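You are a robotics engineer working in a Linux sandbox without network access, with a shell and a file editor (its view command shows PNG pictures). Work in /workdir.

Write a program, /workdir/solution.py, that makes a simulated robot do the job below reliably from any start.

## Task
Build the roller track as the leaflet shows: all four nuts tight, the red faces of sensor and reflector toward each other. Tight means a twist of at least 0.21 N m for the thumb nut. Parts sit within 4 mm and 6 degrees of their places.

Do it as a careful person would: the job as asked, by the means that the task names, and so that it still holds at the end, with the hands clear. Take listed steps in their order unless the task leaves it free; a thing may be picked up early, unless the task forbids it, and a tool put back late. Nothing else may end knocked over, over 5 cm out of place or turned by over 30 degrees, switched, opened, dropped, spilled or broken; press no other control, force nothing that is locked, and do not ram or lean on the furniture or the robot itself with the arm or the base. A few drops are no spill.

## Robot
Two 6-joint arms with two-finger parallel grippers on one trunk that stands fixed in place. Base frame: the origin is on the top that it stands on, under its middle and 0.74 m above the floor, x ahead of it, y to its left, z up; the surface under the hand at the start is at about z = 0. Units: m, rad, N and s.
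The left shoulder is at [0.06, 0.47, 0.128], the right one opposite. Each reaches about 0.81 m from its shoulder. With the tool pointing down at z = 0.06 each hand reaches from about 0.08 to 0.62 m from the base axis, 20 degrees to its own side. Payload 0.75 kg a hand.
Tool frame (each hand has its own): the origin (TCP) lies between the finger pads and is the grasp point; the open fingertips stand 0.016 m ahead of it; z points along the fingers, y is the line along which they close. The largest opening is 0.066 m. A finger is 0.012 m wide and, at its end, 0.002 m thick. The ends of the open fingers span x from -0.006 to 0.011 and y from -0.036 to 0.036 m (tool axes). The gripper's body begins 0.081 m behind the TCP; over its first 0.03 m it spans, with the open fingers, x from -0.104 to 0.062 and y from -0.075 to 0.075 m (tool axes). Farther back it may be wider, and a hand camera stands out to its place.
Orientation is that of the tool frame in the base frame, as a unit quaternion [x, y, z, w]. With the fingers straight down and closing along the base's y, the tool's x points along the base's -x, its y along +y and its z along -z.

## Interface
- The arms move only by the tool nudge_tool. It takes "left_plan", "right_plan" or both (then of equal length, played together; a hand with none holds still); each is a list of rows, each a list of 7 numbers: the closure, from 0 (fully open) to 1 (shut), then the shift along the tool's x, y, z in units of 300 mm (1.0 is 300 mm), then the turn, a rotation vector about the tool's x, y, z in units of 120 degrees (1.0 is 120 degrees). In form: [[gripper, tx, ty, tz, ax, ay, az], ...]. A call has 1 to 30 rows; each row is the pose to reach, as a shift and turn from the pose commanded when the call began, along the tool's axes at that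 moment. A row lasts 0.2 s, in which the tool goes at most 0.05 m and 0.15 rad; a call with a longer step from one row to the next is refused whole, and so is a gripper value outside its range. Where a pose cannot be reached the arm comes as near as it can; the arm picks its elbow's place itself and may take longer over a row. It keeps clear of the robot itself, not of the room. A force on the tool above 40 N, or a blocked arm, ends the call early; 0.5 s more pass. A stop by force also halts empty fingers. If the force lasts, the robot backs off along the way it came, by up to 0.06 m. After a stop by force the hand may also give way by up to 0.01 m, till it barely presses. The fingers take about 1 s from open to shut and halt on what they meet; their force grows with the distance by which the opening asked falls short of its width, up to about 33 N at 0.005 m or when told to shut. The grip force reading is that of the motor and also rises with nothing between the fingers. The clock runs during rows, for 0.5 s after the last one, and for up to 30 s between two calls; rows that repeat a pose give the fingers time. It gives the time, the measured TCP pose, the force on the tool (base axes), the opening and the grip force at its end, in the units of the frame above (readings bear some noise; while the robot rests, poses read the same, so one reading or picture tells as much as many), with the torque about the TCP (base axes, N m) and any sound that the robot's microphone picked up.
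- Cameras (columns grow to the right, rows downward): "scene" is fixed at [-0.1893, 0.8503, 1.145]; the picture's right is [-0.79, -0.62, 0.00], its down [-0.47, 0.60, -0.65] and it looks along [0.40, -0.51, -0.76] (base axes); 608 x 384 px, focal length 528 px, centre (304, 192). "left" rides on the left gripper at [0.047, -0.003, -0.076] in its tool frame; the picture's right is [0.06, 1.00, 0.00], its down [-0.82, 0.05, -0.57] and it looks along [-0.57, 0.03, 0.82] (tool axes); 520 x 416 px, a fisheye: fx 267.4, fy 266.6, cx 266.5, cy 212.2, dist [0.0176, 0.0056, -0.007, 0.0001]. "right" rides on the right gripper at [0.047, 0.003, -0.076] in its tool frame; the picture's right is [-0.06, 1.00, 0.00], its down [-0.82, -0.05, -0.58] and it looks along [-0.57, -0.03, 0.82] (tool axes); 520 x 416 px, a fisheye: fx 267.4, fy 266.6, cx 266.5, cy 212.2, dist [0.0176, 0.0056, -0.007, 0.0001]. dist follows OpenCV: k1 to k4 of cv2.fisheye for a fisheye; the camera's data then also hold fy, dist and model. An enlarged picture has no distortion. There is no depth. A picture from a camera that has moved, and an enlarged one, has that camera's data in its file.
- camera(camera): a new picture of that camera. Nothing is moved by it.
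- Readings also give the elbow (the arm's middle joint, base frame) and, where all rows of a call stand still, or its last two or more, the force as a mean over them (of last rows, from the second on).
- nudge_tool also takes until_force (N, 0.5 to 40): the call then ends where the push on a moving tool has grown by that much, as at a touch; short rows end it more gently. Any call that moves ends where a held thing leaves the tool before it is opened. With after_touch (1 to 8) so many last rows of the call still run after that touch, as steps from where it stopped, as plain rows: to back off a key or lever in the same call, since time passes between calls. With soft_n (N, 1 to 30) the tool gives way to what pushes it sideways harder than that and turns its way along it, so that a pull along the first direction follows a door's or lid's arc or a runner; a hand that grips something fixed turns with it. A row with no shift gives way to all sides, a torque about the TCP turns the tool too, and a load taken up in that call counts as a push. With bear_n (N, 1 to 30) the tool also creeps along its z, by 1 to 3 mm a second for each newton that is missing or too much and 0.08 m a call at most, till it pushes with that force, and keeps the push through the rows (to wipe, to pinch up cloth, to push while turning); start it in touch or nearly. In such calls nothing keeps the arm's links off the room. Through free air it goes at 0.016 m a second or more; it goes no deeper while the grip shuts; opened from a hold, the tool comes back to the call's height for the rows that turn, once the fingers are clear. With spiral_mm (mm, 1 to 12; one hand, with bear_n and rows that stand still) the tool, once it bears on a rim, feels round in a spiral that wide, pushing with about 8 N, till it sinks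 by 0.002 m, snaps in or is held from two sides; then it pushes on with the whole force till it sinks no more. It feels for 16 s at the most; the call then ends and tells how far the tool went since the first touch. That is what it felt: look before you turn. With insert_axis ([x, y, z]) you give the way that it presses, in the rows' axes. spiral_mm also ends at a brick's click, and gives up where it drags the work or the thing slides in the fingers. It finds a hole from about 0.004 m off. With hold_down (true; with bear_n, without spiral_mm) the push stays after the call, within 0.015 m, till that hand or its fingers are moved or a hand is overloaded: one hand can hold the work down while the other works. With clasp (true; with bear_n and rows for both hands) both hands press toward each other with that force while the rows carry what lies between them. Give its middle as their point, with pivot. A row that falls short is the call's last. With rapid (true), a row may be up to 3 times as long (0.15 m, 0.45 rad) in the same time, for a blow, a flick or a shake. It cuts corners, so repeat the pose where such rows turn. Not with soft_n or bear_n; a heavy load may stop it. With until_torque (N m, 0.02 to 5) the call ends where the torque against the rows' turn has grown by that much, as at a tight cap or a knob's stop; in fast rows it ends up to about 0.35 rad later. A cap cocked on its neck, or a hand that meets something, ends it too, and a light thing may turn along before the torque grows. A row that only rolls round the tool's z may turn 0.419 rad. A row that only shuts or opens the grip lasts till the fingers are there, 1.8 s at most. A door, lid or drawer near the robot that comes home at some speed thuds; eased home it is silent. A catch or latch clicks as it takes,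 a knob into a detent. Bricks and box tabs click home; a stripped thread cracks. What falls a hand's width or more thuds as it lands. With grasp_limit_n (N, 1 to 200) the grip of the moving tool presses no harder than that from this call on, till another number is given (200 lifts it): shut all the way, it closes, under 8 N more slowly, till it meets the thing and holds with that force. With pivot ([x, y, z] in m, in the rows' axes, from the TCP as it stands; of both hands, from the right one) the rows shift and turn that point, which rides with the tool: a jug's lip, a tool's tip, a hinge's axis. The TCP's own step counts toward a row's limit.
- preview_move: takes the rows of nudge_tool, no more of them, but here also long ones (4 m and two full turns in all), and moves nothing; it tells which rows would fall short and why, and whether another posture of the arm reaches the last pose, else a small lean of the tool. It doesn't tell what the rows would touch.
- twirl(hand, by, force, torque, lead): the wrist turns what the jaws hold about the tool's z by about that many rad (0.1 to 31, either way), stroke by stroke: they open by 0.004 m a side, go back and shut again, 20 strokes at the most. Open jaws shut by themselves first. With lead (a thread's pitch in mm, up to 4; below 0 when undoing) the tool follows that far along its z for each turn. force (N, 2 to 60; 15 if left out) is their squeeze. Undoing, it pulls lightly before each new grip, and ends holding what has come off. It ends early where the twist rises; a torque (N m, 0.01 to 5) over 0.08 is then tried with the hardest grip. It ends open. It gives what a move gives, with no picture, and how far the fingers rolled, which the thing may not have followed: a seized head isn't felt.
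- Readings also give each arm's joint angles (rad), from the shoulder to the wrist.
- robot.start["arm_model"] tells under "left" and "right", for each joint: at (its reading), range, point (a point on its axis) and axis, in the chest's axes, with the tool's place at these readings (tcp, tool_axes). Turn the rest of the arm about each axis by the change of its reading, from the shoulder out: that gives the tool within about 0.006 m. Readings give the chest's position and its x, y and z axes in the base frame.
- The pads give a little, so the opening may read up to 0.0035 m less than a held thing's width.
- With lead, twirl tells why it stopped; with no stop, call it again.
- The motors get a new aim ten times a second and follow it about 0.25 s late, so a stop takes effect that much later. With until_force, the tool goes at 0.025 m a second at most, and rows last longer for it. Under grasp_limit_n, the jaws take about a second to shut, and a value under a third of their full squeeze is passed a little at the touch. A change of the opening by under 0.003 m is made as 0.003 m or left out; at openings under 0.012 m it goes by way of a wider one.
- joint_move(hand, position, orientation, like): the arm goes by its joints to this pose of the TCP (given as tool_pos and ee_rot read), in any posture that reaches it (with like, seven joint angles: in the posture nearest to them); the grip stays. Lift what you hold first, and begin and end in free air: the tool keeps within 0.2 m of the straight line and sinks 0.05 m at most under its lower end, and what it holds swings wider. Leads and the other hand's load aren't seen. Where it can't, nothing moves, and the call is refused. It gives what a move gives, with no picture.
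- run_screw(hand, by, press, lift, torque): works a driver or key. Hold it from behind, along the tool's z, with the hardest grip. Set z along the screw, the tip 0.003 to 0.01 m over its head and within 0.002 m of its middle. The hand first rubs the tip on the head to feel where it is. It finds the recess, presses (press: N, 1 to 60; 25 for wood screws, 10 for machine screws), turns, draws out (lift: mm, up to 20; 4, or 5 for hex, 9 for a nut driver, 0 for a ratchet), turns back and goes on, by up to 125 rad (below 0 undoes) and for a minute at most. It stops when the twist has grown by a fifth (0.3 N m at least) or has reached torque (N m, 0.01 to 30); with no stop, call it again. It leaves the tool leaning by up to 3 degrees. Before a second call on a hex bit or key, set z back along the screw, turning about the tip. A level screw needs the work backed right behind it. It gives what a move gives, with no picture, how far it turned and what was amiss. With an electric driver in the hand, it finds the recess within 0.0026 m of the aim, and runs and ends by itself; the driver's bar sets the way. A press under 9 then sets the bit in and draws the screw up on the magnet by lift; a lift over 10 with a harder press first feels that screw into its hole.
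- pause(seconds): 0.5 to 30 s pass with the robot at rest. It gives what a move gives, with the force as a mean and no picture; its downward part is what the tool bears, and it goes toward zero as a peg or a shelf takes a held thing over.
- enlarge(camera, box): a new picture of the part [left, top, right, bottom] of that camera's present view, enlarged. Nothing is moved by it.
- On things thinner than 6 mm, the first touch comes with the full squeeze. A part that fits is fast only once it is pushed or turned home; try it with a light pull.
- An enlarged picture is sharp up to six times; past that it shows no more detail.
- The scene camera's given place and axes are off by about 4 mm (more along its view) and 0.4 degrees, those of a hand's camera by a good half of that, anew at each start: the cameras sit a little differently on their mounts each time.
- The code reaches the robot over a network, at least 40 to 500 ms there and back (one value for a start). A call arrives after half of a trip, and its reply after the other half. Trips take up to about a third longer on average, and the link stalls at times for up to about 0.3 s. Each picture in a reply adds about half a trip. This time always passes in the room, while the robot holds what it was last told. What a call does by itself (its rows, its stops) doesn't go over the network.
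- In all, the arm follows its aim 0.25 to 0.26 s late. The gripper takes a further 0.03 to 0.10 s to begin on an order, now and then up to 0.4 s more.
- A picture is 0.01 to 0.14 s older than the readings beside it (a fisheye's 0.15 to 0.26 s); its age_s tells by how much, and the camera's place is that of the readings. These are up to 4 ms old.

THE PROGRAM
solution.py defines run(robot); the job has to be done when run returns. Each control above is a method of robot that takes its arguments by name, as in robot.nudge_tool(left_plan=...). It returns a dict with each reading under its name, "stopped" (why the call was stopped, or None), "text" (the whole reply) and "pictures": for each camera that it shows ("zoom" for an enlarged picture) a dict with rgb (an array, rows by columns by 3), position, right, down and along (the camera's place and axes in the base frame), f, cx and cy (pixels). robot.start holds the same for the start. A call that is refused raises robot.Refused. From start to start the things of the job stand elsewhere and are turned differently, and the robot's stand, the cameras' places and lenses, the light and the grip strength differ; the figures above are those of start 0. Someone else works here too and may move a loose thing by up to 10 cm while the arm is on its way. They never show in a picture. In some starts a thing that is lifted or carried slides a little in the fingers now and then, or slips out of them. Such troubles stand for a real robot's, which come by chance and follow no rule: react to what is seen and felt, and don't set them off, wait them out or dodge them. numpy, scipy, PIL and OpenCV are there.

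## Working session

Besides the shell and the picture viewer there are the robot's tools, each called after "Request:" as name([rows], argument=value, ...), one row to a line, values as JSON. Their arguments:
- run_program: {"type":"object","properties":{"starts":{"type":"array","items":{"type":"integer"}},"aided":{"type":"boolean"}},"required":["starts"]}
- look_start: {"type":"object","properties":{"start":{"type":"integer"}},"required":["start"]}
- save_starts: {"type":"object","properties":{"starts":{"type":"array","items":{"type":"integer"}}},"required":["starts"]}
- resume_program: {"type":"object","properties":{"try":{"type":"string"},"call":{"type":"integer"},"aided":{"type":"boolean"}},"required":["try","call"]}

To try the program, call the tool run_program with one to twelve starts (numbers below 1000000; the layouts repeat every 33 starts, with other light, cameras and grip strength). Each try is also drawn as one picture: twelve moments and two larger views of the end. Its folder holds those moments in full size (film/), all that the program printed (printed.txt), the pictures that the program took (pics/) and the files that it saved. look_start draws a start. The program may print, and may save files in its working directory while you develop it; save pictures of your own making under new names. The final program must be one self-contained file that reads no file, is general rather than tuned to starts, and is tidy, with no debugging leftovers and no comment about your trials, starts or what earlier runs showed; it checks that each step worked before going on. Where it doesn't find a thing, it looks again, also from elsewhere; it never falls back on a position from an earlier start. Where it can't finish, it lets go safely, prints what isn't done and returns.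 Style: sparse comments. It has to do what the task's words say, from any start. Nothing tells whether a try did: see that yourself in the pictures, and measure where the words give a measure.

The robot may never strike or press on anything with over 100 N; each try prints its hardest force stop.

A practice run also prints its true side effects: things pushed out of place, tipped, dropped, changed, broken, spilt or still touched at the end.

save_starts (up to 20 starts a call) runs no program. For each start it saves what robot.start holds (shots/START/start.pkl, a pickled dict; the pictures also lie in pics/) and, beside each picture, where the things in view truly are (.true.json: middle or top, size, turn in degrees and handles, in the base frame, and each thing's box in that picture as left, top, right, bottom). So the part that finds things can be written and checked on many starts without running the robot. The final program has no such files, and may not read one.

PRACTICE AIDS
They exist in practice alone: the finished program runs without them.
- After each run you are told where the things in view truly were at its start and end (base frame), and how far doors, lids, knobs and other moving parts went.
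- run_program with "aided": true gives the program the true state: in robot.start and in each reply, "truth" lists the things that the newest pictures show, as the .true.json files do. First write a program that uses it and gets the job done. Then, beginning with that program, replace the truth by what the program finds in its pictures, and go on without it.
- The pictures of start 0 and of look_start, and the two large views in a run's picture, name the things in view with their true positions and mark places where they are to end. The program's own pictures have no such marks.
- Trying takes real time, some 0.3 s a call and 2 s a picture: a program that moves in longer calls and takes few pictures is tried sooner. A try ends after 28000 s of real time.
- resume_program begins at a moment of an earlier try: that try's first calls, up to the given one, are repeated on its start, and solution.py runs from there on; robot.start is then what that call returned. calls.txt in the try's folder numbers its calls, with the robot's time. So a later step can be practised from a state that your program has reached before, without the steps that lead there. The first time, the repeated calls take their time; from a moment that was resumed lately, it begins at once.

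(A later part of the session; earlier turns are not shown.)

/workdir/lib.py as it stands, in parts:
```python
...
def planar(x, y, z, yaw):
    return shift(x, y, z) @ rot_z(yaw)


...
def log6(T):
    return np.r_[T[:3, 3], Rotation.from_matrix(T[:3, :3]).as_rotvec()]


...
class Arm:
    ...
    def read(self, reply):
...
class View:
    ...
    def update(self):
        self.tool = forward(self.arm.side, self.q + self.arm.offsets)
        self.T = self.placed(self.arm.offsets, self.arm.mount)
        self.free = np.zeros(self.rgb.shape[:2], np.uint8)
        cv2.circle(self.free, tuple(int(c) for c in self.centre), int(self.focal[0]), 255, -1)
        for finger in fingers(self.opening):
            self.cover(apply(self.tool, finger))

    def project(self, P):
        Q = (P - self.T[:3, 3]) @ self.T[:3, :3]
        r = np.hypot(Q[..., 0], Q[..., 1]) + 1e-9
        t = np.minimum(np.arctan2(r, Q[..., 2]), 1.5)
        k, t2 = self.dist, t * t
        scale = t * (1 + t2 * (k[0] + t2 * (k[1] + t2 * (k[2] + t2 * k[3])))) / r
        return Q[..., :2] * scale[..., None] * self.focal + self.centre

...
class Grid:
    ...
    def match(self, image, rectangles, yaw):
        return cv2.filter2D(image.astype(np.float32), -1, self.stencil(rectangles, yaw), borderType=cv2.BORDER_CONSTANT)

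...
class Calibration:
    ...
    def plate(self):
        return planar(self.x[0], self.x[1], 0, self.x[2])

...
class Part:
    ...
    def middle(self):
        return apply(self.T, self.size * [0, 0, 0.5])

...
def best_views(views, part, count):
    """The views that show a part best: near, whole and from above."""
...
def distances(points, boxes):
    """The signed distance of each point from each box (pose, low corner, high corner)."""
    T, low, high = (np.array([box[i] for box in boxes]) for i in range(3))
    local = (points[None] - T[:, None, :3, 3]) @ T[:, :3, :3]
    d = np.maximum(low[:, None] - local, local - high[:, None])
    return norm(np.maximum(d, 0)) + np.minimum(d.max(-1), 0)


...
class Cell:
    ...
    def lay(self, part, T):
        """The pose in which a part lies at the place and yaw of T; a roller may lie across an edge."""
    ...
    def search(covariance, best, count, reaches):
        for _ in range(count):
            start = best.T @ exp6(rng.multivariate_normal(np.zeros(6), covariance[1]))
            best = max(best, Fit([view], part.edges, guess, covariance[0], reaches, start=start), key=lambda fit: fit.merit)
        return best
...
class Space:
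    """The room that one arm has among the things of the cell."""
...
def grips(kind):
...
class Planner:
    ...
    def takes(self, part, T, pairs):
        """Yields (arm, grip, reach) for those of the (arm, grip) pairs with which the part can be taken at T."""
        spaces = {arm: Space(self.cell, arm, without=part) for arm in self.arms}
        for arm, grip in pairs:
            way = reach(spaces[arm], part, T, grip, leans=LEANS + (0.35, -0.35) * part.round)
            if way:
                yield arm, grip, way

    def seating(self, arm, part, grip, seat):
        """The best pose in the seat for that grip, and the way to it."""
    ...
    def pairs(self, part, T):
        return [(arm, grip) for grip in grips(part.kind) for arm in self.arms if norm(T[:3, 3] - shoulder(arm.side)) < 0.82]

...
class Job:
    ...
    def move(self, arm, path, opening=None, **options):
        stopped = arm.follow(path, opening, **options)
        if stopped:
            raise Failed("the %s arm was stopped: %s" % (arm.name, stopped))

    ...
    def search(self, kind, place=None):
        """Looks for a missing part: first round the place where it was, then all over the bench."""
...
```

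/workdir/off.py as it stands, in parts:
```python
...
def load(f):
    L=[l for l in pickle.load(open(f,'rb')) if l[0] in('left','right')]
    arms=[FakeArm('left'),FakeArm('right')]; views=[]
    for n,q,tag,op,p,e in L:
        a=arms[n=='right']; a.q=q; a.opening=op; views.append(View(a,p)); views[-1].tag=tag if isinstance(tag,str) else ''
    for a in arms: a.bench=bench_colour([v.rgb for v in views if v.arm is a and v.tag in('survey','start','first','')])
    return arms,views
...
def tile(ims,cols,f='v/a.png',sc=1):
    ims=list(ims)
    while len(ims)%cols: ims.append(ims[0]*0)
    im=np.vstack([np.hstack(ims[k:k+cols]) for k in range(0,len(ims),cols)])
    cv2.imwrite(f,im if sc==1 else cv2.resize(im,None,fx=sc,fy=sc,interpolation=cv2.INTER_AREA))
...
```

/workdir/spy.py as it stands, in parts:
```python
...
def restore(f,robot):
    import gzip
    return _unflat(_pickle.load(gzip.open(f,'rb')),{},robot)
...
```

View /workdir/v/a.png

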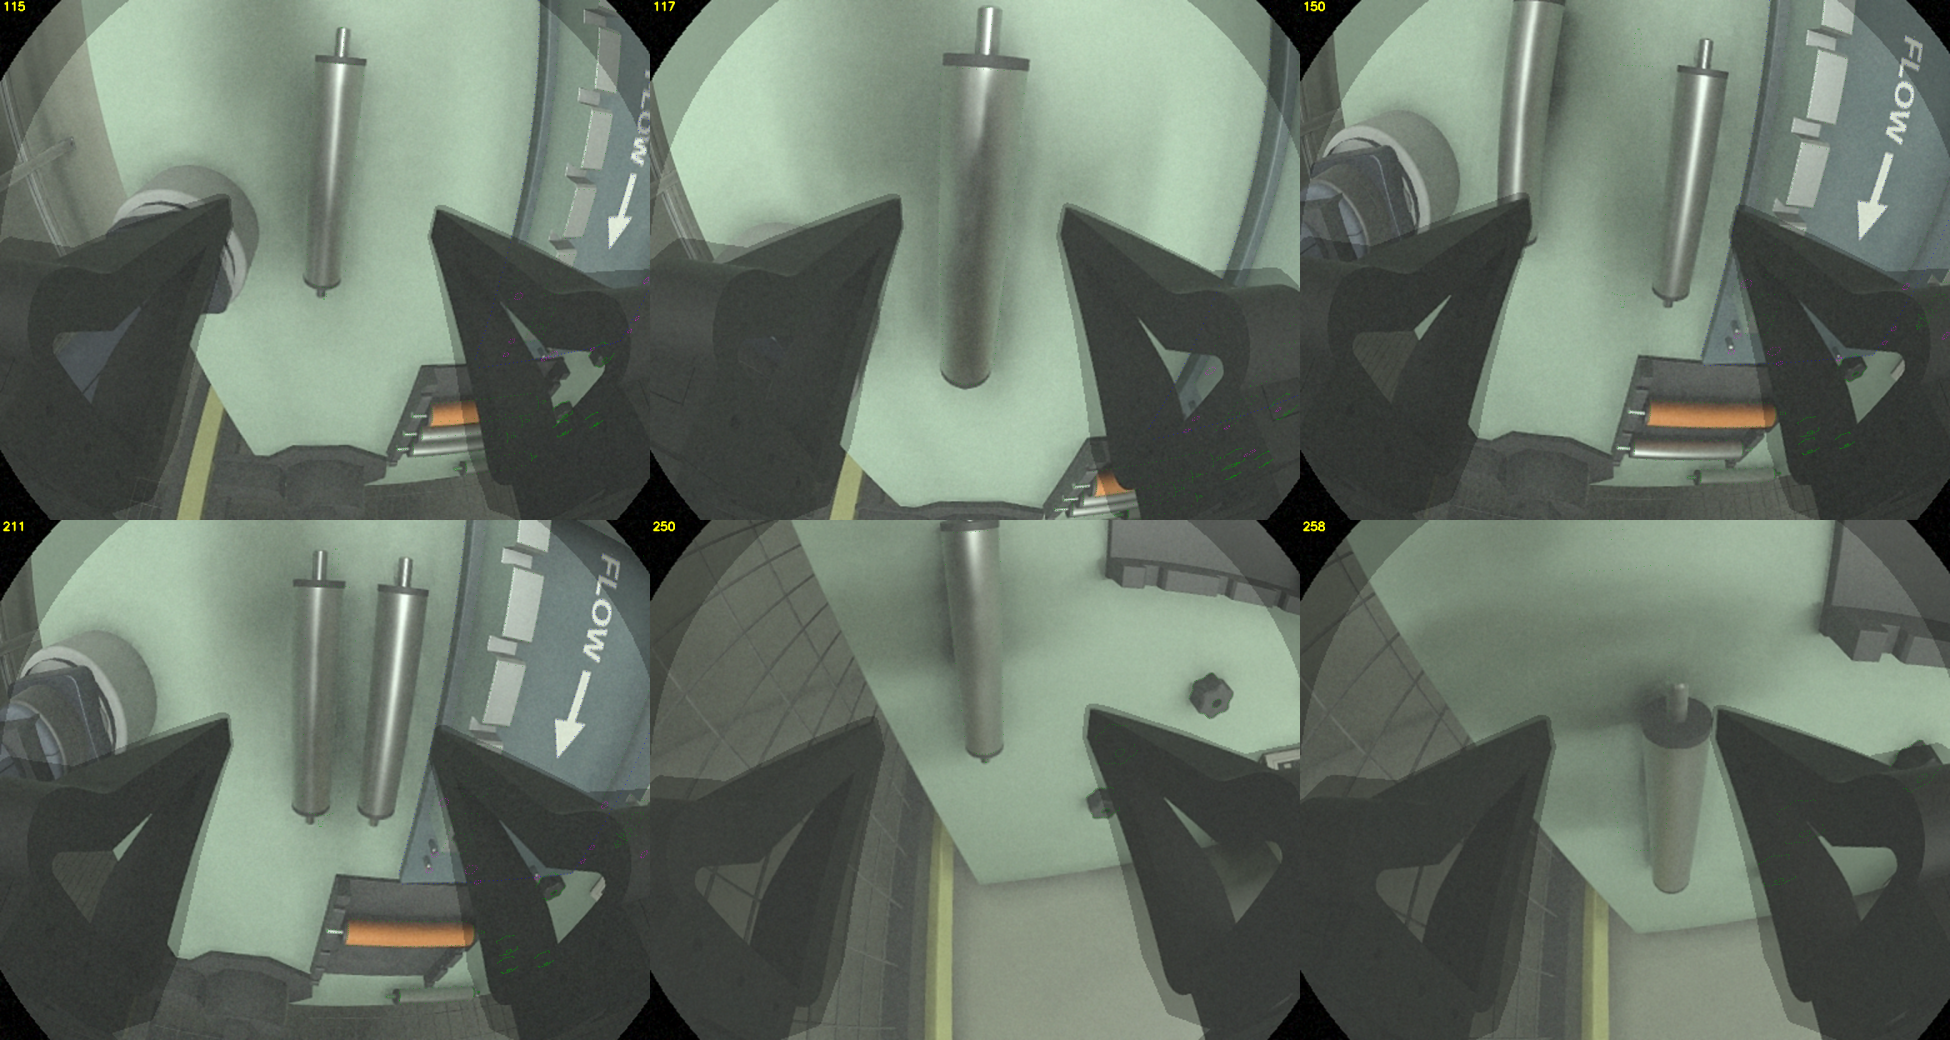

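```bash
cd /workdir; cat > lg.py <<'EOF'
import sys,re
d,a,b=sys.argv[1],int(sys.argv[2]),int(sys.argv[3]); skip=sys.argv[4] if len(sys.argv)>4 else None
for l in open(f'runs/{d}/log.txt'):
    m=re.match(r'(\d+) ',l)
    if m and a<=int(m[1])<=b and not(skip and re.search(skip,l)): print(re.sub(r' +',' ',l.rstrip()).replace('[ ','[')[:125])
EOF
cat calls.py; python lg.py 028_start5 118 140; python calls.py 028_start5 128 133;  python lg.py 028_start22 206 222; python calls.py 028_start22 212 216; python lg.py 028_start25 1360 1381; python calls.py 028_start25 1371 1375; python lg.py 028_start9 1050 1077
```

```text
import sys,pickle,numpy as np
np.set_printoptions(suppress=True,linewidth=200,precision=4)
d,a,b=sys.argv[1],int(sys.argv[2]),int(sys.argv[3])
for n,name,kw,r in pickle.load(open(f'runs/{d}/calls.pkl','rb')):
    if a<=n<=b and name!='camera':
        h=kw.get('hand') or ('left' if 'left_plan' in kw else 'right'); p=kw.get(h+'_plan')
        print(n,name[:5],h[0],p and len(p),p and np.round(np.array(p[-1][1:4])*300,1),np.array(r[h+'_tool_pos']),np.round(r[h+'_contact_force']),r[h+'_opening'],r[h+'_gripper_force'],(r['stopped'] or '')[:50])
121 confirm rail 148 0.91 0.92 False [0.2 0.1 -0.1 0. 0.7 -1.7]
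121 == left rail -> near rail 2.5 tilt 35
124 refine rail 103 0.74 [-0.5 -0.1 0. -0. 0.1 1.3]
126 refine rail 138 0.6 [0.7 0.3 0.1 0. -0.9 -2.1]
129 grip [0.8 0.5 1.6 -1.5 -2.3 -0.1] [0.7 0.3 1.8 -0.2 -3.4 -2.5] 0.0179
131 ! nudge_tool stopped in row 5 (left hand): the held thing left the tool; the commanded pose is now the measured one
131 FAILED the left arm was stopped: stopped in row 5 (left hand): the held thing left the tool; the commanded pose is now th
128 nudge l 6 [20.8 -0.4 29.4] [0.3887 0.1027 0.0252] [ 0. -2.  5.] 0.03 0.0 
129 nudge l 2 [0. 0. 0.] [0.3888 0.1024 0.0252] [-2. -0.  7.] 0.0179 33.3 
130 nudge l 4 [-35.1  -4.4 -46.3] [0.3876 0.104  0.0613] [  2.  -2. -11.] 0.0179 33.4 
131 nudge l 6 [-43.6  -0.9 -63.4] [0.3904 0.1021 0.1436] [0. 0. 2.] 0.0 25.9 stopped in row 5 (left hand): the held thing left 
132 nudge l 2 [0. 0. 0.] [0.39   0.1022 0.1438] [-1.  4. -0.] 0.03 0.0 
133 nudge l 14 [-94.   11.2   1.8] [0.4672 0.1125 0.197 ] [-9.  8. -4.] 0.0661 0.0 
206 found roller [0.1 0. 0. ] 0.6
206 == left roller -> roller 2 0.4 tilt 0
208 refine roller 62 0.46 [0. -0.1 -1. -0. -10.3 3.6]
210 refine roller 84 0.3 [0.2 -0.4 0.2 -0.1 -4.7 3.5]
213 grip [1. 0.2 -0.2 2.1 -2.3 -2.9] [0.9 -0. 0.2 1.1 -3. -0.3] 0.0269
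215 ! nudge_tool stopped in row 5 (left hand): the held thing left the tool; the commanded pose is now the measured one
215 FAILED the left arm was stopped: stopped in row 5 (left hand): the held thing left the tool; the commanded pose is now th
222 found roller [0.2 0. 0. ] 0.6
222 == left roller -> roller 2 0.4 tilt 0
212 nudge l 5 [ 0.5 -3.  30.6] [0.1511 0.0362 0.0185] [ 1. -2.  4.] 0.04 0.1 
213 nudge l 2 [0. 0. 0.] [0.1508 0.0362 0.0182] [ 1. -3.  8.] 0.0269 24.2 
214 nudge l 4 [ -7.3   1.  -49. ] [0.1488 0.0356 0.0493] [ 0. -0. -9.] 0.0269 23.5 
215 nudge l 6 [ -1.7   5.  -83.2] [0.1536 0.0343 0.1335] [-0.  2. -1.] 0.0 19.1 stopped in row 5 (left hand): the held thing left 
216 nudge l 2 [0. 0. 0.] [0.1536 0.0344 0.1336] [-0.  4. -2.] 0.04 0.0 
1361 turned 36.04926538019357
1364 == left end stop -> [0.2 -0. ] 2.5 tilt 0
1367 refine end stop 72 1.0 [0.3 1.8 0. 0.1 -0.1 8.1]
1369 refine end stop 72 0.98 [0.4 0. 0.5 -0.1 -0.1 -2.5]
1372 grip [0.6 0.8 -1.5 0.9 -2.4 5.7] [0.2 0.4 -0.9 3.9 -0.7 5.2] 0.0192
1374 ! nudge_tool stopped in row 4 (left hand): the held thing left the tool; the commanded pose is now the measured one
1374 FAILED the left arm was stopped: stopped in row 4 (left hand): the held thing left the tool; the commanded pose is now t
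1381 found end stop [0.2 0.3 0. ] 0.81
1381 == left end stop -> [0.2 -0. ] 2.5 tilt 0
1371 nudge l 6 [-3.  -2.  39.8] [0.1716 0.2782 0.0452] [0. 1. 3.] 0.0321 0.0 
1372 nudge l 2 [0. 0. 0.] [0.1711 0.2783 0.0449] [-1.  4.  1.] 0.0192 32.6 
1373 nudge l 4 [  1.2   4.7 -49.4] [0.1715 0.2775 0.0884] [ 1. -1. -8.] 0.0192 33.0 
1374 nudge l 5 [  5.6   1.2 -66.2] [0.173  0.2795 0.1549] [ 0.  0. -0.] 0.0 26.1 stopped in row 4 (left hand): the held thing left 
1375 nudge l 2 [0. 0. 0.] [0.173  0.2795 0.1549] [ 1. -2.  0.] 0.0321 0.0 
1052 confirm sensor 79 0.51 0.51 False [-0.2 -0.3 -0.1 -0.3 0.2 2.3]
1054 refine sensor 82 0.88 [0.2 0.8 0.3 -0.2 0.2 10.4]
1054 == left reflector -> [0.2 0. ] 14.5 tilt 62
1057 refine reflector 31 0.7 [0. 1.9 0.1 -0.2 -0. 10.8]
1059 refine reflector 58 0.49 [0. 0.8 0.2 -0.2 -0.4 -21.9]
1062 grip [2. 0.5 0.4 2. -1.6 1.9] [2.5 1.5 0.6 -4.9 -3.3 1.6] 0.0339
1065 in hand reflector 82 0.61 SLID [-2.5 -33.3 7.8 -286.5 85.2 31.5]
1067 in hand reflector 71 0.6 [0.1 0.9 0.4 6.8 0.4 0.6]
1069 in hand reflector 70 0.6 [-0.3 -0.1 0. -4.1 2. -0.7]
1073 == right reflector -> reflector 0.0 tilt 0
1077 refine reflector 79 0.2 [1.9 1.4 0. -0.1 -0.2 -10.5]
1077 FAILED the reflector is not where it should be
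```

```bash
cd /workdir; python lg.py 028_start12 55 480 "in hand|plate|above|level|refine|grip|force on the tool" | cut -c1-100 | head -60; echo; python lg.py 028_start13 140 335 "plate|above|level|grip" | cut -c1-100
```

```text
55 parts 16
55 == right roller -> [0.2 0. ] 0.7 tilt 0
73 == left rail -> far rail 0.9 tilt 16
105 confirm rail 135 0.93 0.96 False [0.2 -0.5 -0.3 -0.1 -0.1 -1.6]
105 == left rail -> near rail 0.0 tilt 0
138 confirm rail 120 0.95 0.96 False [0. 0.4 0.1 0.1 -0.9 0.1]
138 == left roller -> roller 1 0.4 tilt 0
140 FAILED the roller is not where it should be
146 found roller [0.2 0. 0. ] 0.68
146 == left roller -> roller 1 0.4 tilt 0
173 confirm roller 76 0.79 0.79 False [0.4 0.5 -1. 0.1 -7.3 -2.9]
173 == right roller -> roller 2 3.2 tilt 16
188 FAILED a pose is out of the right arm's reach
197 == right roller -> roller 2 3.2 tilt 16
209 FAILED a pose is out of the right arm's reach
217 == right roller -> roller 2 3.2 tilt 25
230 FAILED a pose is out of the right arm's reach
239 == right roller -> roller 2 3.2 tilt 16
251 FAILED a pose is out of the right arm's reach
259 == right roller -> roller 2 3.2 tilt 25
273 FAILED the roller has slipped
312 == right roller -> [0.2 0. ] 3.2 tilt 0
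330 == left roller -> roller 2 0.4 tilt 0
358 confirm roller 76 0.62 0.63 False [-0.4 -0.3 -0.9 -0.1 -7.3 -5.5]
358 == right roller -> roller 3 1.4 tilt 16
382 FAILED the roller has slipped
392 confirm roller 24 0.31 0.37 False [1. 0.1 0.2 0. 5.6 0.5]
392 == right brake roller -> roller 4 0.7 tilt 8

141 in hand rail 168 0.65 [0.1 -0.4 0.2 0.8 -1.6 -0.3]
145 confirm rail 120 0.9 0.9 False [-1.4 -0.9 -0.3 -0.2 0.6 -2.2]
145 == left roller -> roller 1 0.4 tilt 0
147 refine roller 62 0.16 [-0.4 -0.8 -0.1 -0.1 -1.8 5.3]
147 FAILED the roller is not where it should be
153 found roller [0.1 0.1 0. ] 0.58
153 == left roller -> roller 1 0.7 tilt 0
155 refine roller 62 0.55 [-0. -0.1 -0.3 -0. 4.3 3.9]
157 refine roller 89 0.34 [0.4 -0.4 0.3 -0.1 1.9 4.6]
163 in hand roller 72 0.77 [-0.3 0.4 0.9 -0. 6.5 -5. ]
166 in hand roller 73 0.69 [-0.7 0.5 0.9 0. 4.4 -1.7]
172 in hand roller 72 0.6 [-0.5 0.8 0.9 0. 6.2 -3.5]
174 in hand roller 73 0.6 [-0.7 0.6 1.1 0. -0.9 -5.5]
176 in hand roller 73 0.62 [-0.4 0.5 1.1 0. 2. -5.3]
180 confirm roller 42 0.48 0.49 False [0.5 1.1 -0.8 0.3 -6.7 -1.1]
180 == right roller -> roller 2 3.1 tilt 16
184 refine roller 42 0.61 [0.7 2.3 -0.4 0.2 -5.8 -2.7]
186 refine roller 78 0.51 [0. -0.9 -0.6 -0.2 3.5 0.1]
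192 in hand roller 73 0.76 [-0.6 -0.1 0.3 -0. 9.5 2. ]
193 FAILED a pose is out of the right arm's reach
195 in hand roller 72 0.75 [-1. -0. -0. -0. 5.9 0.5]
197 in hand roller 72 0.73 [-0.8 -0.1 0.3 -0. 6. 1.8]
201 == right roller -> roller 2 3.1 tilt 16
203 refine roller 42 0.58 [-0.1 2.4 -0.8 0.2 -14.3 -8.3]
205 refine roller 82 0.67 [-0.4 -1.8 -1.3 -0.3 7.7 5.2]
211 in hand roller 70 0.79 [-0.2 -0.1 1.1 -0. 5. -5.4]
212 FAILED a pose is out of the right arm's reach
214 in hand roller 70 0.79 [-0.2 -0.1 1. -0. 4. -5.7]
216 in hand roller 70 0.76 [-0.2 -0.1 1.1 -0. 6.1 -3.7]
220 == right roller -> roller 2 3.1 tilt 16
222 refine roller 42 0.5 [0.2 2.3 -0.7 0.2 -11.8 -5.3]
224 refine roller 78 0.69 [-0.2 -2. -1.4 -0.4 5. 4.2]
230 in hand roller 72 0.74 [-0.4 -0.2 1.5 -0. 7.8 -2.1]
231 FAILED a pose is out of the right arm's reach
233 in hand roller 73 0.74 [-0.7 0. 1.5 -0. 2.6 -3.3]
235 in hand roller 72 0.68 [-0.6 -0.1 1.9 -0. 22. -2.5]
239 == right roller -> roller 2 3.1 tilt 16
241 refine roller 47 0.26 [0.6 3.1 0.1 0.2 1.8 -8.5]
241 FAILED the roller is not where it should be
274 found roller [0.3 -0.4 0. ] 0.57
274 == right roller -> roller 2 3.2 tilt 16
276 refine roller 38 0.26 [-1. -1. 0.2 -0.1 1.8 15.2]
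278 refine roller 76 0.74 [0.9 -2.1 1.5 -0.3 -2.9 21.7]
284 in hand roller 72 0.68 [0.7 0.1 0.7 0. 0.7 0.4]
285 FAILED a pose is out of the right arm's reach
287 in hand roller 73 0.67 [0.1 -0.2 0.4 -0. 4.8 1.9]
289 in hand roller 73 0.66 [0.2 0. 0.2 0. 2.3 1.6]
293 == right roller -> roller 2 3.1 tilt 16
295 refine roller 38 0.32 [-0.3 2.5 0.2 0.2 1.4 -2.7]
297 refine roller 76 0.65 [1.7 -2.3 0.5 -0.4 24.6 0.6]
303 in hand roller 72 0.68 [-0.3 -0.1 1.1 -0. 3.5 -2.6]
304 FAILED a pose is out of the right arm's reach
306 in hand roller 71 0.69 [-0.5 0.2 1. -0. -1.9 -4. ]
308 in hand roller 72 0.67 [-0.6 0. 1.2 -0. 1.3 -0.5]
312 == right roller -> [0.2 0. ] 3.2 tilt 0
315 refine roller 62 0.61 [1.5 -1.9 -0.4 -0.2 8.5 -5.8]
317 refine roller 89 0.59 [-0.3 -0. 0.1 -0. -1.3 12.2]
323 in hand roller 71 0.73 [0.1 0.2 0.3 0. -0.5 3.6]
325 in hand roller 72 0.89 [0.3 0.2 0.2 -0. 1.4 1.5]
327 in hand roller 72 0.6 [0.3 0.1 0.1 -0. 2.4 1.1]
331 == left roller -> roller 2 0.4 tilt 0
334 refine roller 62 0.0 [-0. 0. -0. 0. 0. 0.1]
334 FAILED the roller is not where it should be
334 Traceback (most recent call last):
```

```bash
cd /workdir; python lg.py 028_start12 259 274 ; python lg.py 028_start12 358 420 | cut -c1-110; python calls.py 028_start12 372 382 | cut -c1-120
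```

```text
259 == right roller -> roller 2 3.2 tilt 25
262 refine roller 42 0.67 [-0.5 2.3 -0.1 0.2 -7.1 -5. ]
264 refine roller 82 0.82 [0.6 -1.5 2.4 -0.2 11.5 2.2]
267 grip [0.8 -1.7 -1.6 0.8 0.4 1.7] [1.1 -1. -1.1 0.4 -0.8 3.4] 0.0272
270 in hand roller 78 0.71 [0.6 -0.4 -1.4 0. -16.2 1.5]
273 FAILED the roller has slipped
274 ! nudge_tool stopped in row 1 (right hand): the force on the tool passed its limit at 49 N (the readings are from after t
358 confirm roller 76 0.62 0.63 False [-0.4 -0.3 -0.9 -0.1 -7.3 -5.5]
358 == right roller -> roller 3 1.4 tilt 16
361 refine roller 46 0.41 [0.1 1.4 -0.1 0.1 2.2 2. ]
363 refine roller 84 0.84 [0.2 0.4 -0.8 0.1 -8.4 1.6]
366 grip [-0.2 0.3 0.1 0.1 -0. -4. ] [-0.2 0.7 0.2 -2.4 -2.1 -3.8] 0.0272
369 in hand roller 75 0.71 [0. -0.2 0.3 0. -2.7 -6. ]
372 in hand roller 75 0.65 [0.2 -0.2 0.5 0. -5.4 -6.3]
372 plate 48 0.77 [0.5 0.1 -0. ]
376 above [3.6 4.1 18.5 3.6 3.5 14.7]
378 in hand roller 76 0.71 SLID [2.1 -0.5 7.8 0. -205.2 -4.9]
378 plate 28 0.49 [0.3 0.2 0.1]
378 level 0.007 [-1.2 -0.1 19.5 2.2 -0.6 -14.1] [-3.4 -8.2 9.5]
380 in hand roller 76 0.73 SLID [1.5 0.4 4.8 -0. -145.1 10. ]
380 plate 44 0.86 [-0.1 0.2 -0.1]
381 ! nudge_tool stopped in row 6 (right hand): the force on the tool passed its limit at 46 N (the readings a
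381 above [-16. -74.7 -51.2 -13.4 -50.2 -34.2]
382 FAILED the roller has slipped
384 ! nudge_tool stopped in row 4 (right hand): the force on the tool passed its limit at 40 N (the readings a
385 ! nudge_tool stopped in row 4 (right hand): the force on the tool passed its limit at 40 N (the readings a
386 ! nudge_tool stopped in row 4 (right hand): the force on the tool passed its limit at 40 N (the readings a
392 confirm roller 24 0.31 0.37 False [1. 0.1 0.2 0. 5.6 0.5]
392 == right brake roller -> roller 4 0.7 tilt 8
394 refine brake roller 94 0.93 [0.9 1.3 -1.5 0.1 -9.3 5.1]
396 refine brake roller 86 0.84 [-0.2 -0. 0.3 0. -6.1 1.6]
399 grip [0. 0.5 1.8 -1.3 -1.2 6.6] [0.5 0.2 2.2 0.5 1.2 6.3] 0.0269
402 in hand brake roller 75 0.77 [0.8 0.2 0.6 0. -8.4 7.5]
405 in hand brake roller 75 0.78 [0.8 -0.2 0.5 0. -4.9 6. ]
405 plate 39 0.97 [0.2 0.6 0.1]
409 above [1. -0.2 3.9 1. -0. 3.4]
411 in hand brake roller 74 0.79 [0.5 0. 0.5 0. -2.7 7.5]
411 plate 22 0.84 [0.2 0.5 0.1]
411 level 0.007 [0.1 1.7 0.3 0.1 0.9 0.2] [1. 2.5 3.7]
413 in hand brake roller 74 0.78 [0.6 -0.1 0.9 -0. -12.1 5. ]
413 plate 18 0.92 [0.3 0.3 0.1]
413 level 0.017 [-0.1 1.6 5.6 -0.1 0.6 2.8] [1.8 3.2 7.9]
415 in hand brake roller 74 0.79 [0.5 0. 0.9 0. -13.8 6.5]
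415 plate 16 0.99 [0.2 0.4 0. ]
415 level 0.017 [0.2 1.5 5.9 0.3 0.5 2.2] [2.3 4.6 10.9]
417 in hand brake roller 75 0.76 [1.4 0. 3.8 0. -95.8 6.1]
417 plate 15 0.93 [0.1 0.2 -0.2]
417 level 0.017 [0. 1.7 12. 0.9 0.5 -5.3] [-3.2 -6.6 7. ]
419 in hand brake roller 75 0.78 [1.4 0. 4.1 -0. -98.4 5.8]
419 plate 49 0.67 [0. 0.8 0.5]
373 nudge r 6 [-0.6 -2.9  9.9] [0.3234 0.0468 0.0916] [2. 3. 5.] 0.0272 26.2 
374 nudge r 5 [ 5.9 -0.2  7.4] [0.322  0.0515 0.0905] [ 8. 18. 14.] 0.0271 26.1 
375 nudge r 6 [ 4.1 -2.8  7.2] [0.3219 0.0508 0.0905] [ 5. 10. 16.] 0.0271 26.2 
376 nudge r 6 [ 4.6 -2.2  8.1] [0.3212 0.0513 0.09  ] [ 7. 15. 22.] 0.0271 26.1 
377 nudge r 8 [ 6.  -3.2 16.7] [0.3161 0.0482 0.0624] [-3. -8. 10.] 0.0271 25.9 
379 nudge r 5 [ -5.2 -12.3 -15. ] [0.3166 0.0326 0.0715] [ -4. -12.   4.] 0.0272 26.5 
381 nudge r 8 [ 16.7 -35.1  53.1] [ 0.3089 -0.0046  0.0323] [4. 6. 2.] 0.0191 25.9 stopped in row 6 (right hand): the fo
382 nudge r 19 [  9.2  40.4 -35.6] [0.3169 0.0422 0.0451] [15. 28. -1.] 0.019 26.5 
```

```bash
cd /workdir; cat > t61.py <<'EOF'
import sys,pickle,numpy as np
np.set_printoptions(suppress=True,linewidth=200,precision=3)
d,a,b=sys.argv[1],int(sys.argv[2]),int(sys.argv[3])
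for n,name,kw,r in pickle.load(open(f'runs/{d}/calls.pkl','rb')):
    if a<=n<=b and name!='camera':
        h='left' if 'left_plan' in kw else 'right'; p=kw.get(h+'_plan')
        print(n,len(p),np.round(np.array(p[-1][1:4])*300,1),np.round(np.array(p[-1][4:])*2094),np.delete(r[h+'_joint angles'],2),np.round(r[h+'_contact_force']),r['time_s'])
        if len(sys.argv)>4: print('   ',r['text'][:int(sys.argv[4])].replace('\n',' | '))
EOF
python t61.py 028_start12 370 382 130;  python t61.py 028_start12 271 273 200; SC=1 COLS=3 python vw.py 028_start12 372 378 380
```

```text
370 20 [ 57.2 451.5  18.5] [-102.   51.    4.] [ 1.178  0.677  0.901 -0.192  1.353  1.299] [ -8. -20.  -7.] 858.2
    time_s: 858.2 | left_tool_pos: [0.2918, 0.4591, 0.2593] | left_ee_rot: [-0.017, 1.0, 0.017, -0.016] | left_contact_force: [2.4, 0.0, 0.7
371 4 [ 6.4 -5.1 35.4] [ 91.  -5. -20.] [ 1.185  0.775  0.838 -0.223  1.401  1.3  ] [ -8. -21.  -5.] 859.9
    time_s: 859.9 | left_tool_pos: [0.2917, 0.4591, 0.2593] | left_ee_rot: [-0.017, 1.0, 0.017, -0.016] | left_contact_force: [1.9, -1.1, 0.
373 6 [-0.6 -2.9  9.9] [1. 9. 7.] [ 1.171  0.775  0.846 -0.215  1.388  1.299] [2. 3. 5.] 862.5
    time_s: 862.5 | left_tool_pos: [0.2916, 0.4591, 0.2593] | left_ee_rot: [-0.017, 1.0, 0.017, -0.016] | left_contact_force: [1.2, -0.7, 0.
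374 5 [ 5.9 -0.2  7.4] [ 6. -2. -6.] [ 1.182  0.773  0.857 -0.229  1.36   1.306] [ 8. 18. 14.] 864.4
    time_s: 864.4 | left_tool_pos: [0.2916, 0.4591, 0.2594] | left_ee_rot: [-0.017, 1.0, 0.017, -0.016] | left_contact_force: [2.6, -0.1, 0.
375 6 [ 4.1 -2.8  7.2] [16.  6. -2.] [ 1.183  0.768  0.869 -0.232  1.354  1.307] [ 5. 10. 16.] 866.4
    time_s: 866.4 | left_tool_pos: [0.2915, 0.4591, 0.2594] | left_ee_rot: [-0.017, 1.0, 0.017, -0.016] | left_contact_force: [2.6, 0.5, -0.
376 6 [ 4.6 -2.2  8.1] [17.  6. -2.] [ 1.185  0.766  0.873 -0.236  1.347  1.311] [ 7. 15. 22.] 868.4
    time_s: 868.4 | left_tool_pos: [0.2915, 0.4591, 0.2594] | left_ee_rot: [-0.017, 1.0, 0.017, -0.016] | left_contact_force: [0.3, 0.1, -0.
377 8 [ 6.  -3.2 16.7] [19.  7. -1.] [ 1.189  0.799  0.901 -0.23   1.333  1.323] [-3. -8. 10.] 870.8
    time_s: 870.8 | left_tool_pos: [0.2914, 0.4591, 0.2595] | left_ee_rot: [-0.017, 1.0, 0.017, -0.016] | left_contact_force: [1.3, -0.4, -0
379 5 [ -5.2 -12.3 -15. ] [ 65. 218. -15.] [ 1.112  0.871  0.714 -0.038  1.574  1.199] [ -4. -12.   4.] 875.1
    time_s: 875.1 | left_tool_pos: [0.2914, 0.4592, 0.2595] | left_ee_rot: [-0.017, 1.0, 0.016, -0.016] | left_contact_force: [1.2, 0.2, -0.
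381 8 [ 16.7 -35.1  53.1] [198. 231.  22.] [1.04  0.962 0.7   0.108 1.74  1.286] [4. 6. 2.] 878.0
    time_s: 878.0 | left_tool_pos: [0.2913, 0.4592, 0.2595] | left_ee_rot: [-0.017, 1.0, 0.016, -0.016] | left_contact_force: [0.7, -0.9, -0
382 19 [  9.2  40.4 -35.6] [-246. -102. -153.] [1.072 0.935 0.684 0.101 1.543 1.161] [15. 28. -1.] 882.6
    time_s: 882.6 | left_tool_pos: [0.2913, 0.4592, 0.2596] | left_ee_rot: [-0.017, 1.0, 0.016, -0.016] | left_contact_force: [1.1, -1.5, -0
271 30 [ -58.6 -283.1   33.6] [1050.   -2. 2560.] [ 1.14   0.616  0.995 -0.272  1.295  0.916] [ -7. -17.  -4.] 650.7
    time_s: 650.7 | left_tool_pos: [0.2874, 0.4567, 0.2596] | left_ee_rot: [-0.024, 0.999, 0.018, -0.018] | left_contact_force: [0.0, 1.0, -0.9] | left_moment: [-0.01, 0.0, -0.01] | left_opening: 0.066 | left_gripper
272 7 [25.3 63.2 -2.6] [-98. -86. 419.] [ 1.26   0.686  0.923 -0.356  1.211  1.477] [ -4. -16.  -4.] 652.9
    time_s: 652.9 | left_tool_pos: [0.2874, 0.4567, 0.2596] | left_ee_rot: [-0.024, 0.999, 0.018, -0.018] | left_contact_force: [0.3, 0.0, 0.5] | left_mean force: [0.24, -0.08, -0.26] | left_moment: [0.01, 0.01, 0.
273 8 [  62.3 -104.7  123. ] [ 568.   69. -252.] [ 1.274  0.991  0.682 -0.422  1.581  1.386] [ -5. -19.  31.] 655.4
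    time_s: 655.4 | left_tool_pos: [0.2874, 0.4567, 0.2596] | left_ee_rot: [-0.024, 0.999, 0.018, -0.018] | left_contact_force: [1.0, 0.4, -0.2] | left_mean force: [0.04, 0.14, -0.22] | left_moment: [0.04, 0.03, 0.
```

View /workdir/v/a.png

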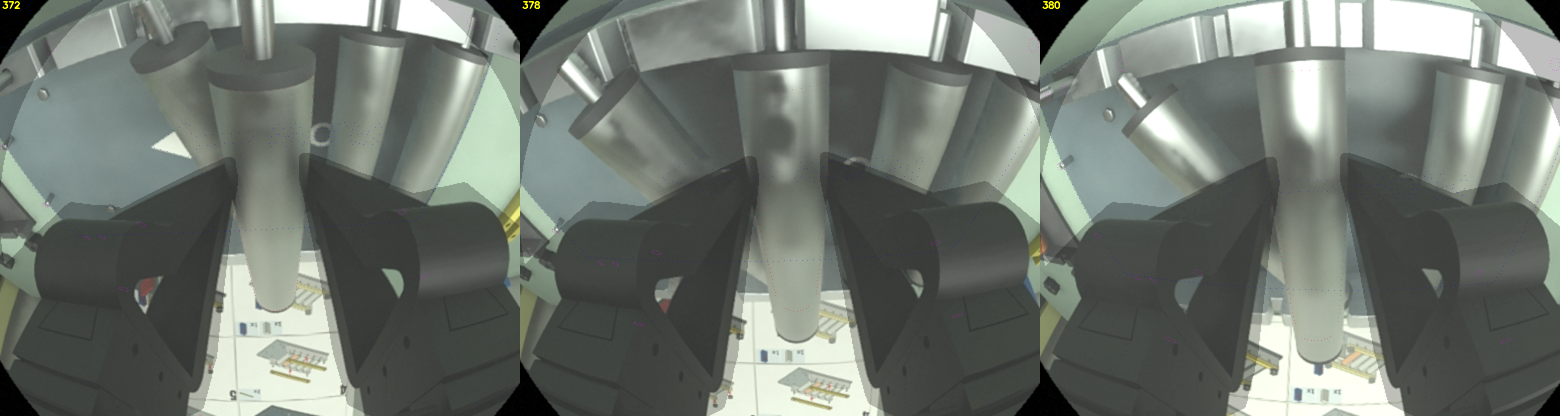

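```bash
cd /workdir
cat > cp.py <<'EOF'
import glob,re,gzip,pickle,os,sys
exec(open('/workdir/lib.py').read()); exec(open('/workdir/spy.py').read())
def note(*w):
    if VERB: print(*w)
VERB=False
def cps(d): return sorted(int(re.search(r'cp_(\d+)',f)[1]) for f in glob.glob(f'/workdir/runs/{d}/cp_*.pkl'))
def load(d,n): return restore(f'/workdir/runs/{d}/cp_{n}.pkl',None)
def views(d,job=None):
    out={}
    class A: pass
    for r in pickle.load(open(f'/workdir/runs/{d}/views.pkl','rb')):
        a=A(); a.name=r['arm']; a.side=1 if a.name=='left' else -1; a.offsets,a.mount,a.bench=r['offsets'],r['mount'],r['bench']
        if job: a=job.arms[a.side<0]
        v=object.__new__(View); v.arm=a
        for k in ('q','opening','rgb','focal','centre','dist','on_tool'): setattr(v,k,r[k])
        v.image=cv2.GaussianBlur(v.rgb.astype(np.float32),(0,0),.7); v.update(); v.r=r; out[r['n']]=v
    return out
def log(d): return [(int(m[1]),m[2]) for l in open(f'/workdir/runs/{d}/log.txt') for m in [re.match(r'(\d+) (.*)',l)] if m]
S28=[f'028_start{s}' for s in (0,2,3,5,7,9,12,13,17,22,24,25)]
EOF
cat > t62.py <<'EOF'
exec(open('cp.py').read())
for d in S28:
    L=log(d); C=cps(d)
    for i,(n,t) in enumerate(L):
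        if re.match(r'== \w+ (brake )?roller -> \[',t):
            nx=[c for c in C if c>n]
            if not nx: continue
            j0,j=load(d,n if n in C else max(c for c in C if c<n)),load(d,nx[0])
            p=j.current.part; 
            rest=[(m,u) for m,u in L if m>nx[0] and re.match('refine (brake )?roller|found',u)][:2]
            f=[c for c in C if c>nx[0]]
            j2=load(d,f[1]) if len(f)>1 else j
            print(d[9:],n,j.current.arm.name[0],np.round(p.T[:2,3],3),[re.sub(r' +',' ',u)[7:45] for m,u in rest])
EOF
python t62.py
```

```text
0 127 r [ 0.176 -0.001] ['roller 62 0.0 [ 0. 0. -0. 0. 0. 0.6]', 'oller [0.1 0. 0. ] 0.69']
0 187 r [ 0.177 -0.001] ['roller 62 0.3 [-0.9 1.9 -0.4 0.1 -6. 7', 'oller [ 0.2 -0. 0. ] 0.73']
2 55 r [ 0.177 -0.004] ['roller 60 0.58 [ -0.8 -0.2 -0.7 -0. -1', 'roller 84 0.55 [ 0.3 0.2 0.4 0. -5.2 -']
2 73 l [0.177 0.246] ['roller 62 0.53 [ 0.5 -0. -1.3 -0. -9. ', 'roller 84 0.1 [ 0. -0.3 -0. -0. 0.1 0.']
2 203 r [ 0.178 -0.004] ['roller 62 0.0 [-0. -0. 0. -0. -0. 0.]', 'oller [0.2 0.2 0. ] 0.75']
2 262 r [ 0.177 -0.006] ['roller 62 0.3 [-0.1 1. -0. 0.1 -0.4 -0', 'oller [ 0.1 -0. 0. ] 0.67']
3 55 r [ 0.132 -0.001] ['roller 62 0.27 [-2.7 -0.1 -0. -0. -3.5', 'oller [ 0.1 -0. 0. ] 0.72']
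5 55 r [ 0.179 -0.209] ['roller 62 0.56 [ 0. -1. -0.3 -0.1 -5.9', 'roller 85 0.86 [ 0.3 -0.4 -0.2 -0.1 -1']
5 73 r [ 0.095 -0.124] []
7 55 r [ 0.178 -0.147] ['roller 62 0.64 [ -0.3 -6.4 -1.3 -0.5 1', 'roller 89 0.54 [ 0. 0.2 -0. 0. -6.3 -3']
9 55 r [ 0.073 -0.16 ] ['roller 62 0.33 [ -0.3 -3.7 -0. -0.3 -0', 'oller [ 0.1 -0.2 0. ] 0.68']
12 55 r [0.179 0.008] ['roller 62 0.2 [ 0.2 -0.3 0. -0. 0.1 -3', 'oller [0.2 0. 0. ] 0.68']
12 312 r [0.178 0.008] ['roller 62 0.62 [-0.1 1.4 -0.9 0.1 -2.1', 'roller 86 0.5 [ 0.2 -0. 0.5 -0. -2.9 5']
13 55 l [0.156 0.073] ['roller 62 0.16 [-0.4 -0.8 -0.1 -0.1 -1', 'oller [0.1 0.1 0. ] 0.58']
13 312 r [0.177 0.01 ] ['roller 62 0.0 [-0. 0. -0. 0. 0. 0.1]']
17 55 r [ 0.156 -0.002] ['roller 60 0.54 [-0.4 0.1 -0.1 0. 3.2 0', 'roller 89 0.59 [ 0. -0.5 0.2 -0.1 3.8 ']
17 73 l [0.156 0.227] ['roller 62 0.11 [ 0. -3.3 -0. -0.3 0. 0', 'oller [0.5 0.1 0. ] 0.57']
17 220 r [ 0.156 -0.004] ['roller 62 0.58 [-0.5 2.5 -1.1 0.2 -9.6', 'roller 89 0.41 [ 0.1 -0.1 0.2 -0.1 3.2']
17 268 r [ 0.156 -0.004] ['roller 62 0.26 [-0.5 -2. -0.1 -0.2 -1.', 'oller [ 0.1 -0. 0. ] 0.6']
22 55 l [0.156 0.252] ['roller 62 0.57 [-0.4 0.3 -1.4 0. -9. 4', 'roller 89 0.32 [ 0.3 -0. -0.6 -0. 9. 8']
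22 177 r [0.113 0.02 ] ['roller 62 0.0 [0. 0. 0. 0. 0. 0.]', 'oller [0.1 0. 0. ] 0.6']
22 249 r [0.114 0.02 ] ['roller 62 0.34 [ 0. 1.1 -0.2 0.1 4.1 -', 'oller [0.1 0. 0. ] 0.57']
24 55 r [0.155 0.011] ['roller 62 0.03 [ 0. -2.2 -0. -0.2 0.3 ', 'oller [ 0.1 -0. 0. ] 0.66']
25 55 r [0.176 0.017] ['roller 62 0.0 [-0. 0. 0. 0. 0. -0.1]', 'oller [0.2 0. 0. ] 0.66']
```

```bash
cd /workdir; cat > t63.py <<'EOF'
exec(open('cp.py').read())
for d in ('028_start24','028_start3','028_start0'):
    j=load(d,cps(d)[-1]); seat=next(s for s in j.seats if not s.done); P=Planner(j.cell,j.arms)
    for p in j.cell.parts:
        if p.kind==seat.kind and not p.fitted:
            print(d,seat.name,np.round(log6(p.T),3),'takes',[len(list(itertools.islice(P.takes(p,p.T,[x for x in P.pairs(p,p.T) if x[0] is a]),8))) for a in j.arms],
              'ends',[sum(P.seating(a,p,g,seat) is not None for g in grips(p.kind)[:40]) for a in j.arms], 'leaflet',np.round(j.cell.leaflet[:2,3],3),'plate',np.round(j.cell.plate[:2,3],3))
            for a in j.arms:
                sp=Space(j.cell,a,without=p); D=distances(p.middle[None],sp.boxes)[:,0]; k=np.argsort(D)[:3]
            print(k,np.round(D[k],3), j.cell.room[tuple(np.round((p.middle[:2]-j.cell.grid.low)/.003).astype(int))], None if j.cell.cradle is None else np.round(log6(j.cell.cradle),3))
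EOF
python t63.py
```

```text
028_start24 roller 5 [ 0.457  0.797  0.001 -0.011  0.011  1.556] takes [0, 0] ends [36, 40] leaflet [0.537 0.004] plate [0.355 0.045]
[ 6 29 27] [0.015 0.222 0.299] 0.027 [ 0.318 -0.35   0.     0.     0.    -1.571]
028_start3 nut 4 [ 0.48  -0.025  0.     0.     0.     0.427] takes [0, 0] ends [0, 40] leaflet [ 0.534 -0.086] plate [ 0.354 -0.051]
[ 6  0 23] [0.009 0.022 0.03 ] 0.32488373 [ 0.339 -0.428  0.     0.     0.    -1.571]
028_start0 roller 5 [ 0.504 -0.033 -0.    -0.001  0.001  1.63 ] takes [0, 0] ends [40, 40] leaflet [ 0.543 -0.017] plate [0.357 0.054]
[6 2 1] [0.014 0.037 0.039] 0.36120027 [ 0.279 -0.299  0.    -0.    -0.    -1.676]
```

```bash
cd /workdir; cat off.py lay.py; cat > t64.py <<'EOF'
exec(open('cp.py').read())
import off
d='028_start24'; j=load(d,55); V=views(d,j); V=[v for n,v in V.items() if n<=55]
for p in j.cell.parts: print(p.kind,np.round(p.T[:3,3],3),round(p.belief,2))
p=Part('roller',j.cell.lay(Part('roller',np.eye(4)),planar(.296,-.496,0,np.radians(-55))))
q=[x for x in j.cell.parts if x.T[1,3]>.7][0]
ims=[]
for part in (p,q):
  for v in best_views(V,part,4):
    uv=v.project(part.middle); im=np.clip((v.rgb/v.arm.bench)**.7*[150,170,150]*1.1,0,255).astype('u1')[...,::-1]
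    im=cv2.getRectSubPix(np.ascontiguousarray(im),(200,200),tuple(uv)); ims.append(cv2.resize(im,None,fx=2,fy=2,interpolation=cv2.INTER_CUBIC))
off.tile(ims,4,sc=1)
EOF
python t64.py
```

```text
from lib import *
import pickle,glob,json,time,os
from lay import truth
np.set_printoptions(suppress=True,linewidth=190,precision=1)
NAMES={'slotted rail':'rail','guide strip':'strip','plain roller':'roller','brake roller':'brake roller','thumb nut':'nut','end stop':'end stop','light sensor':'sensor','reflector':'reflector'}
def true_parts(things):
    out=[]
    for t in things:
        k=NAMES.get(t['name'])
        if k: out.append(Part(k,planar(*t['centre'][:2],max(0,t['centre'][2]-SIZES[k][2]/2) if 'roller' in k else 0,np.radians(t['yaw'])+(PI/2 if 'roller' in k or k=='end stop' else 0))))
    return out
class FakeArm:
    def __init__(s,n): s.name=n; s.side=1 if n=='left' else -1; s.offsets=np.zeros(6); s.mount=np.zeros(6)
def load(f):
    L=[l for l in pickle.load(open(f,'rb')) if l[0] in('left','right')]
    arms=[FakeArm('left'),FakeArm('right')]; views=[]
    for n,q,tag,op,p,e in L:
        a=arms[n=='right']; a.q=q; a.opening=op; views.append(View(a,p)); views[-1].tag=tag if isinstance(tag,str) else ''
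    for a in arms: a.bench=bench_colour([v.rgb for v in views if v.arm is a and v.tag in('survey','start','first','')])
    return arms,views
def draw(v,edges=None,T=None,im=None,col=(0,0,255),sc=1):
    if im is None:
        im=np.clip(v.rgb/v.arm.bench*[150,180,150],0,255).astype('u1')[...,::-1].copy()
        im[v.free==0]//=2
        if sc!=1: im=cv2.resize(im,None,fx=sc,fy=sc,interpolation=cv2.INTER_CUBIC)
    if edges is not None:
      for u in v.project(apply(T,edges(apply(inv(T),v.T[:3,3])).arrays()[0])): cv2.circle(im,tuple(np.int32(np.round((u+.5)*sc-.5))),0 if sc<3 else 1,col,-1)
    return im
def crop(v,im,P,h,sc):
    c=np.int32((v.project(np.array(P))+.5)*sc); im=cv2.copyMakeBorder(im,*[h]*4,cv2.BORDER_CONSTANT); c=np.clip(c,0,[520*sc,416*sc])
    return im[c[1]:c[1]+2*h,c[0]:c[0]+2*h]
def tile(ims,cols,f='v/a.png',sc=1):
    ims=list(ims)
    while len(ims)%cols: ims.append(ims[0]*0)
    im=np.vstack([np.hstack(ims[k:k+cols]) for k in range(0,len(ims),cols)])
    cv2.imwrite(f,im if sc==1 else cv2.resize(im,None,fx=sc,fy=sc,interpolation=cv2.INTER_AREA))
def calibrated(s):
    f=sorted(glob.glob(f'runs/*_start{s}/log.pkl'))[-1]
    arms,views=load(f); c=f[:-7]+'cal.npz'; C=Calibration(arms)
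    if os.path.exists(c):
        d=np.load(c); C.x,C.covariance=d['x'],d['c']
        for arm,own in zip(arms,C.x[3:].reshape(2,12)): arm.offsets,arm.mount=own[:6],own[6:]
    else:
        order=views[:4][::-1]+views[4:] if views[0].tag else [views[i] for i in (4,14,15,5,16,6,17,7,18,8,19,9,3,13,0,1,2,10,11,12)]
        for v in order: C.add(v)
        np.savez(c,x=C.x,c=C.covariance)
    for v in views: v.update()
    return arms,views,C
SURVEYED=(0,2,3,4,7,8,9,10,12,13,15,16); OLD=(1,5,6,17,21,22,30)
def aligned(s,views):
    f=f'v/align{s}.npy'; P=true_parts(truth(s))
    if not os.path.exists(f):
        A=[]
        for p in P:
            if p.kind not in('nut','end stop'): continue
            for v in views:
                if norm(v.T[:3,3]-p.middle)<.45 and v.sees(v.project(apply(p.T,p.points))).all():
                    t=Fit([v],p.edges,p.T,spread(.006,.006,.0001,.001,.001,.03),(14,9,5,3,2)); e=t.T[:3,3]-p.T[:3,3]
                    if t.score>.55: A+=[[1,0,-p.T[1,3],e[0]],[0,1,p.T[0,3],e[1]]]
        A=np.array(A); np.save(f,np.linalg.lstsq(A[:,:3],A[:,3],rcond=None)[0])
    x=np.load(f)
    for p in P: p.T=planar(x[0],x[1],0,x[2])@p.T
    return P
import json,pickle,numpy as np,cv2,glob
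def truth(s):
    out=[]
    for c in ('scene','left','right'):
        for t in json.load(open(f'shots/{s}/pics/000_{c}.true.json'))['things']:
            if not any(t['name']==o['name'] and t['centre']==o['centre'] for o in out): out.append(t)
    return out
if __name__=='__main__':
  col={'slotted rail':(200,200,200),'guide strip':(0,220,220),'plain roller':(150,150,150),'brake roller':(0,120,255),'light sensor':(255,100,0),'reflector':(255,255,255),'end stop':(0,0,255),'thumb nut':(255,0,255),'roller cradle':(80,80,80)}
  tiles=[];names=set()
  for s in range(32):
    d=pickle.load(open(f'shots/{s}/start.pkl','rb'))
    p=d['pictures']['scene']
    S=230
    W,H=int(1.9*S),int(0.9*S)
    ys=0.95-np.arange(W)/S; xs=0.8-np.arange(H)/S
    X,Y=np.meshgrid(xs,ys,indexing='ij')
    P=np.stack([X,Y,0*X+0.005],-1)-p['position']
    u=p['f']*(P@p['right'])/(P@p['along'])+p['cx']; v=p['f']*(P@p['down'])/(P@p['along'])+p['cy']
    im=cv2.remap(p['rgb'][...,::-1].copy(),u.astype('f'),v.astype('f'),cv2.INTER_LINEAR)
    T=truth(s)
    for t in T:
        names.add(t['name'])
        c=np.array(t['centre'][:2]);a=np.radians(t['yaw']);R=np.array([[np.cos(a),-np.sin(a)],[np.sin(a),np.cos(a)]])
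        q=np.array([[1,1],[1,-1],[-1,-1],[-1,1]])*np.array(t['size'][:2])/2@R.T+c
        cv2.polylines(im,[np.int32(np.stack([(0.95-q[:,1])*S,(0.8-q[:,0])*S],1))],True,col.get(t['name'],(0,255,0)),1)
    for y in (.47,-.47): cv2.circle(im,(int((0.95-y)*S),int((0.8-.06)*S)),int(.58*S),(0,255,0),1)
    cv2.putText(im,f'{s} n{len(T)}',(3,14),0,0.5,(0,255,255),1)
    tiles.append(im)
    print(s,np.round(p['position'],2),d['left_tool_pos'],d['right_tool_pos'])
  print(names)
  for k in range(2):
    cv2.imwrite(f'v/lay{k}.png',np.vstack([np.hstack(tiles[16*k+4*r:16*k+4*r+4]) for r in range(4)]))
strip [0.4 0.3 0. ] 0.94
strip [0.3 0.4 0. ] 0.92
rail [0.3 0.3 0. ] 0.78
rail [ 0.3  0.2 -0. ] 0.77
brake roller [ 0.3 -0.3  0. ] 0.85
end stop [0.4 0.5 0. ] 0.88
sensor [0.6 0.4 0. ] 0.83
reflector [0.5 0.6 0. ] 0.69
nut [ 0.5 -0.3  0. ] 0.95
nut [ 0.5 -0.   0. ] 0.93
nut [ 0.7 -0.3  0. ] 0.89
nut [ 0.7 -0.4  0. ] 0.88
roller [ 0.1 -0.1 -0. ] 0.6
roller [ 0.4 -0.1  0. ] 0.57
roller [ 0.3 -0.3  0. ] 0.57
roller [0.5 0.8 0. ] 0.38
```

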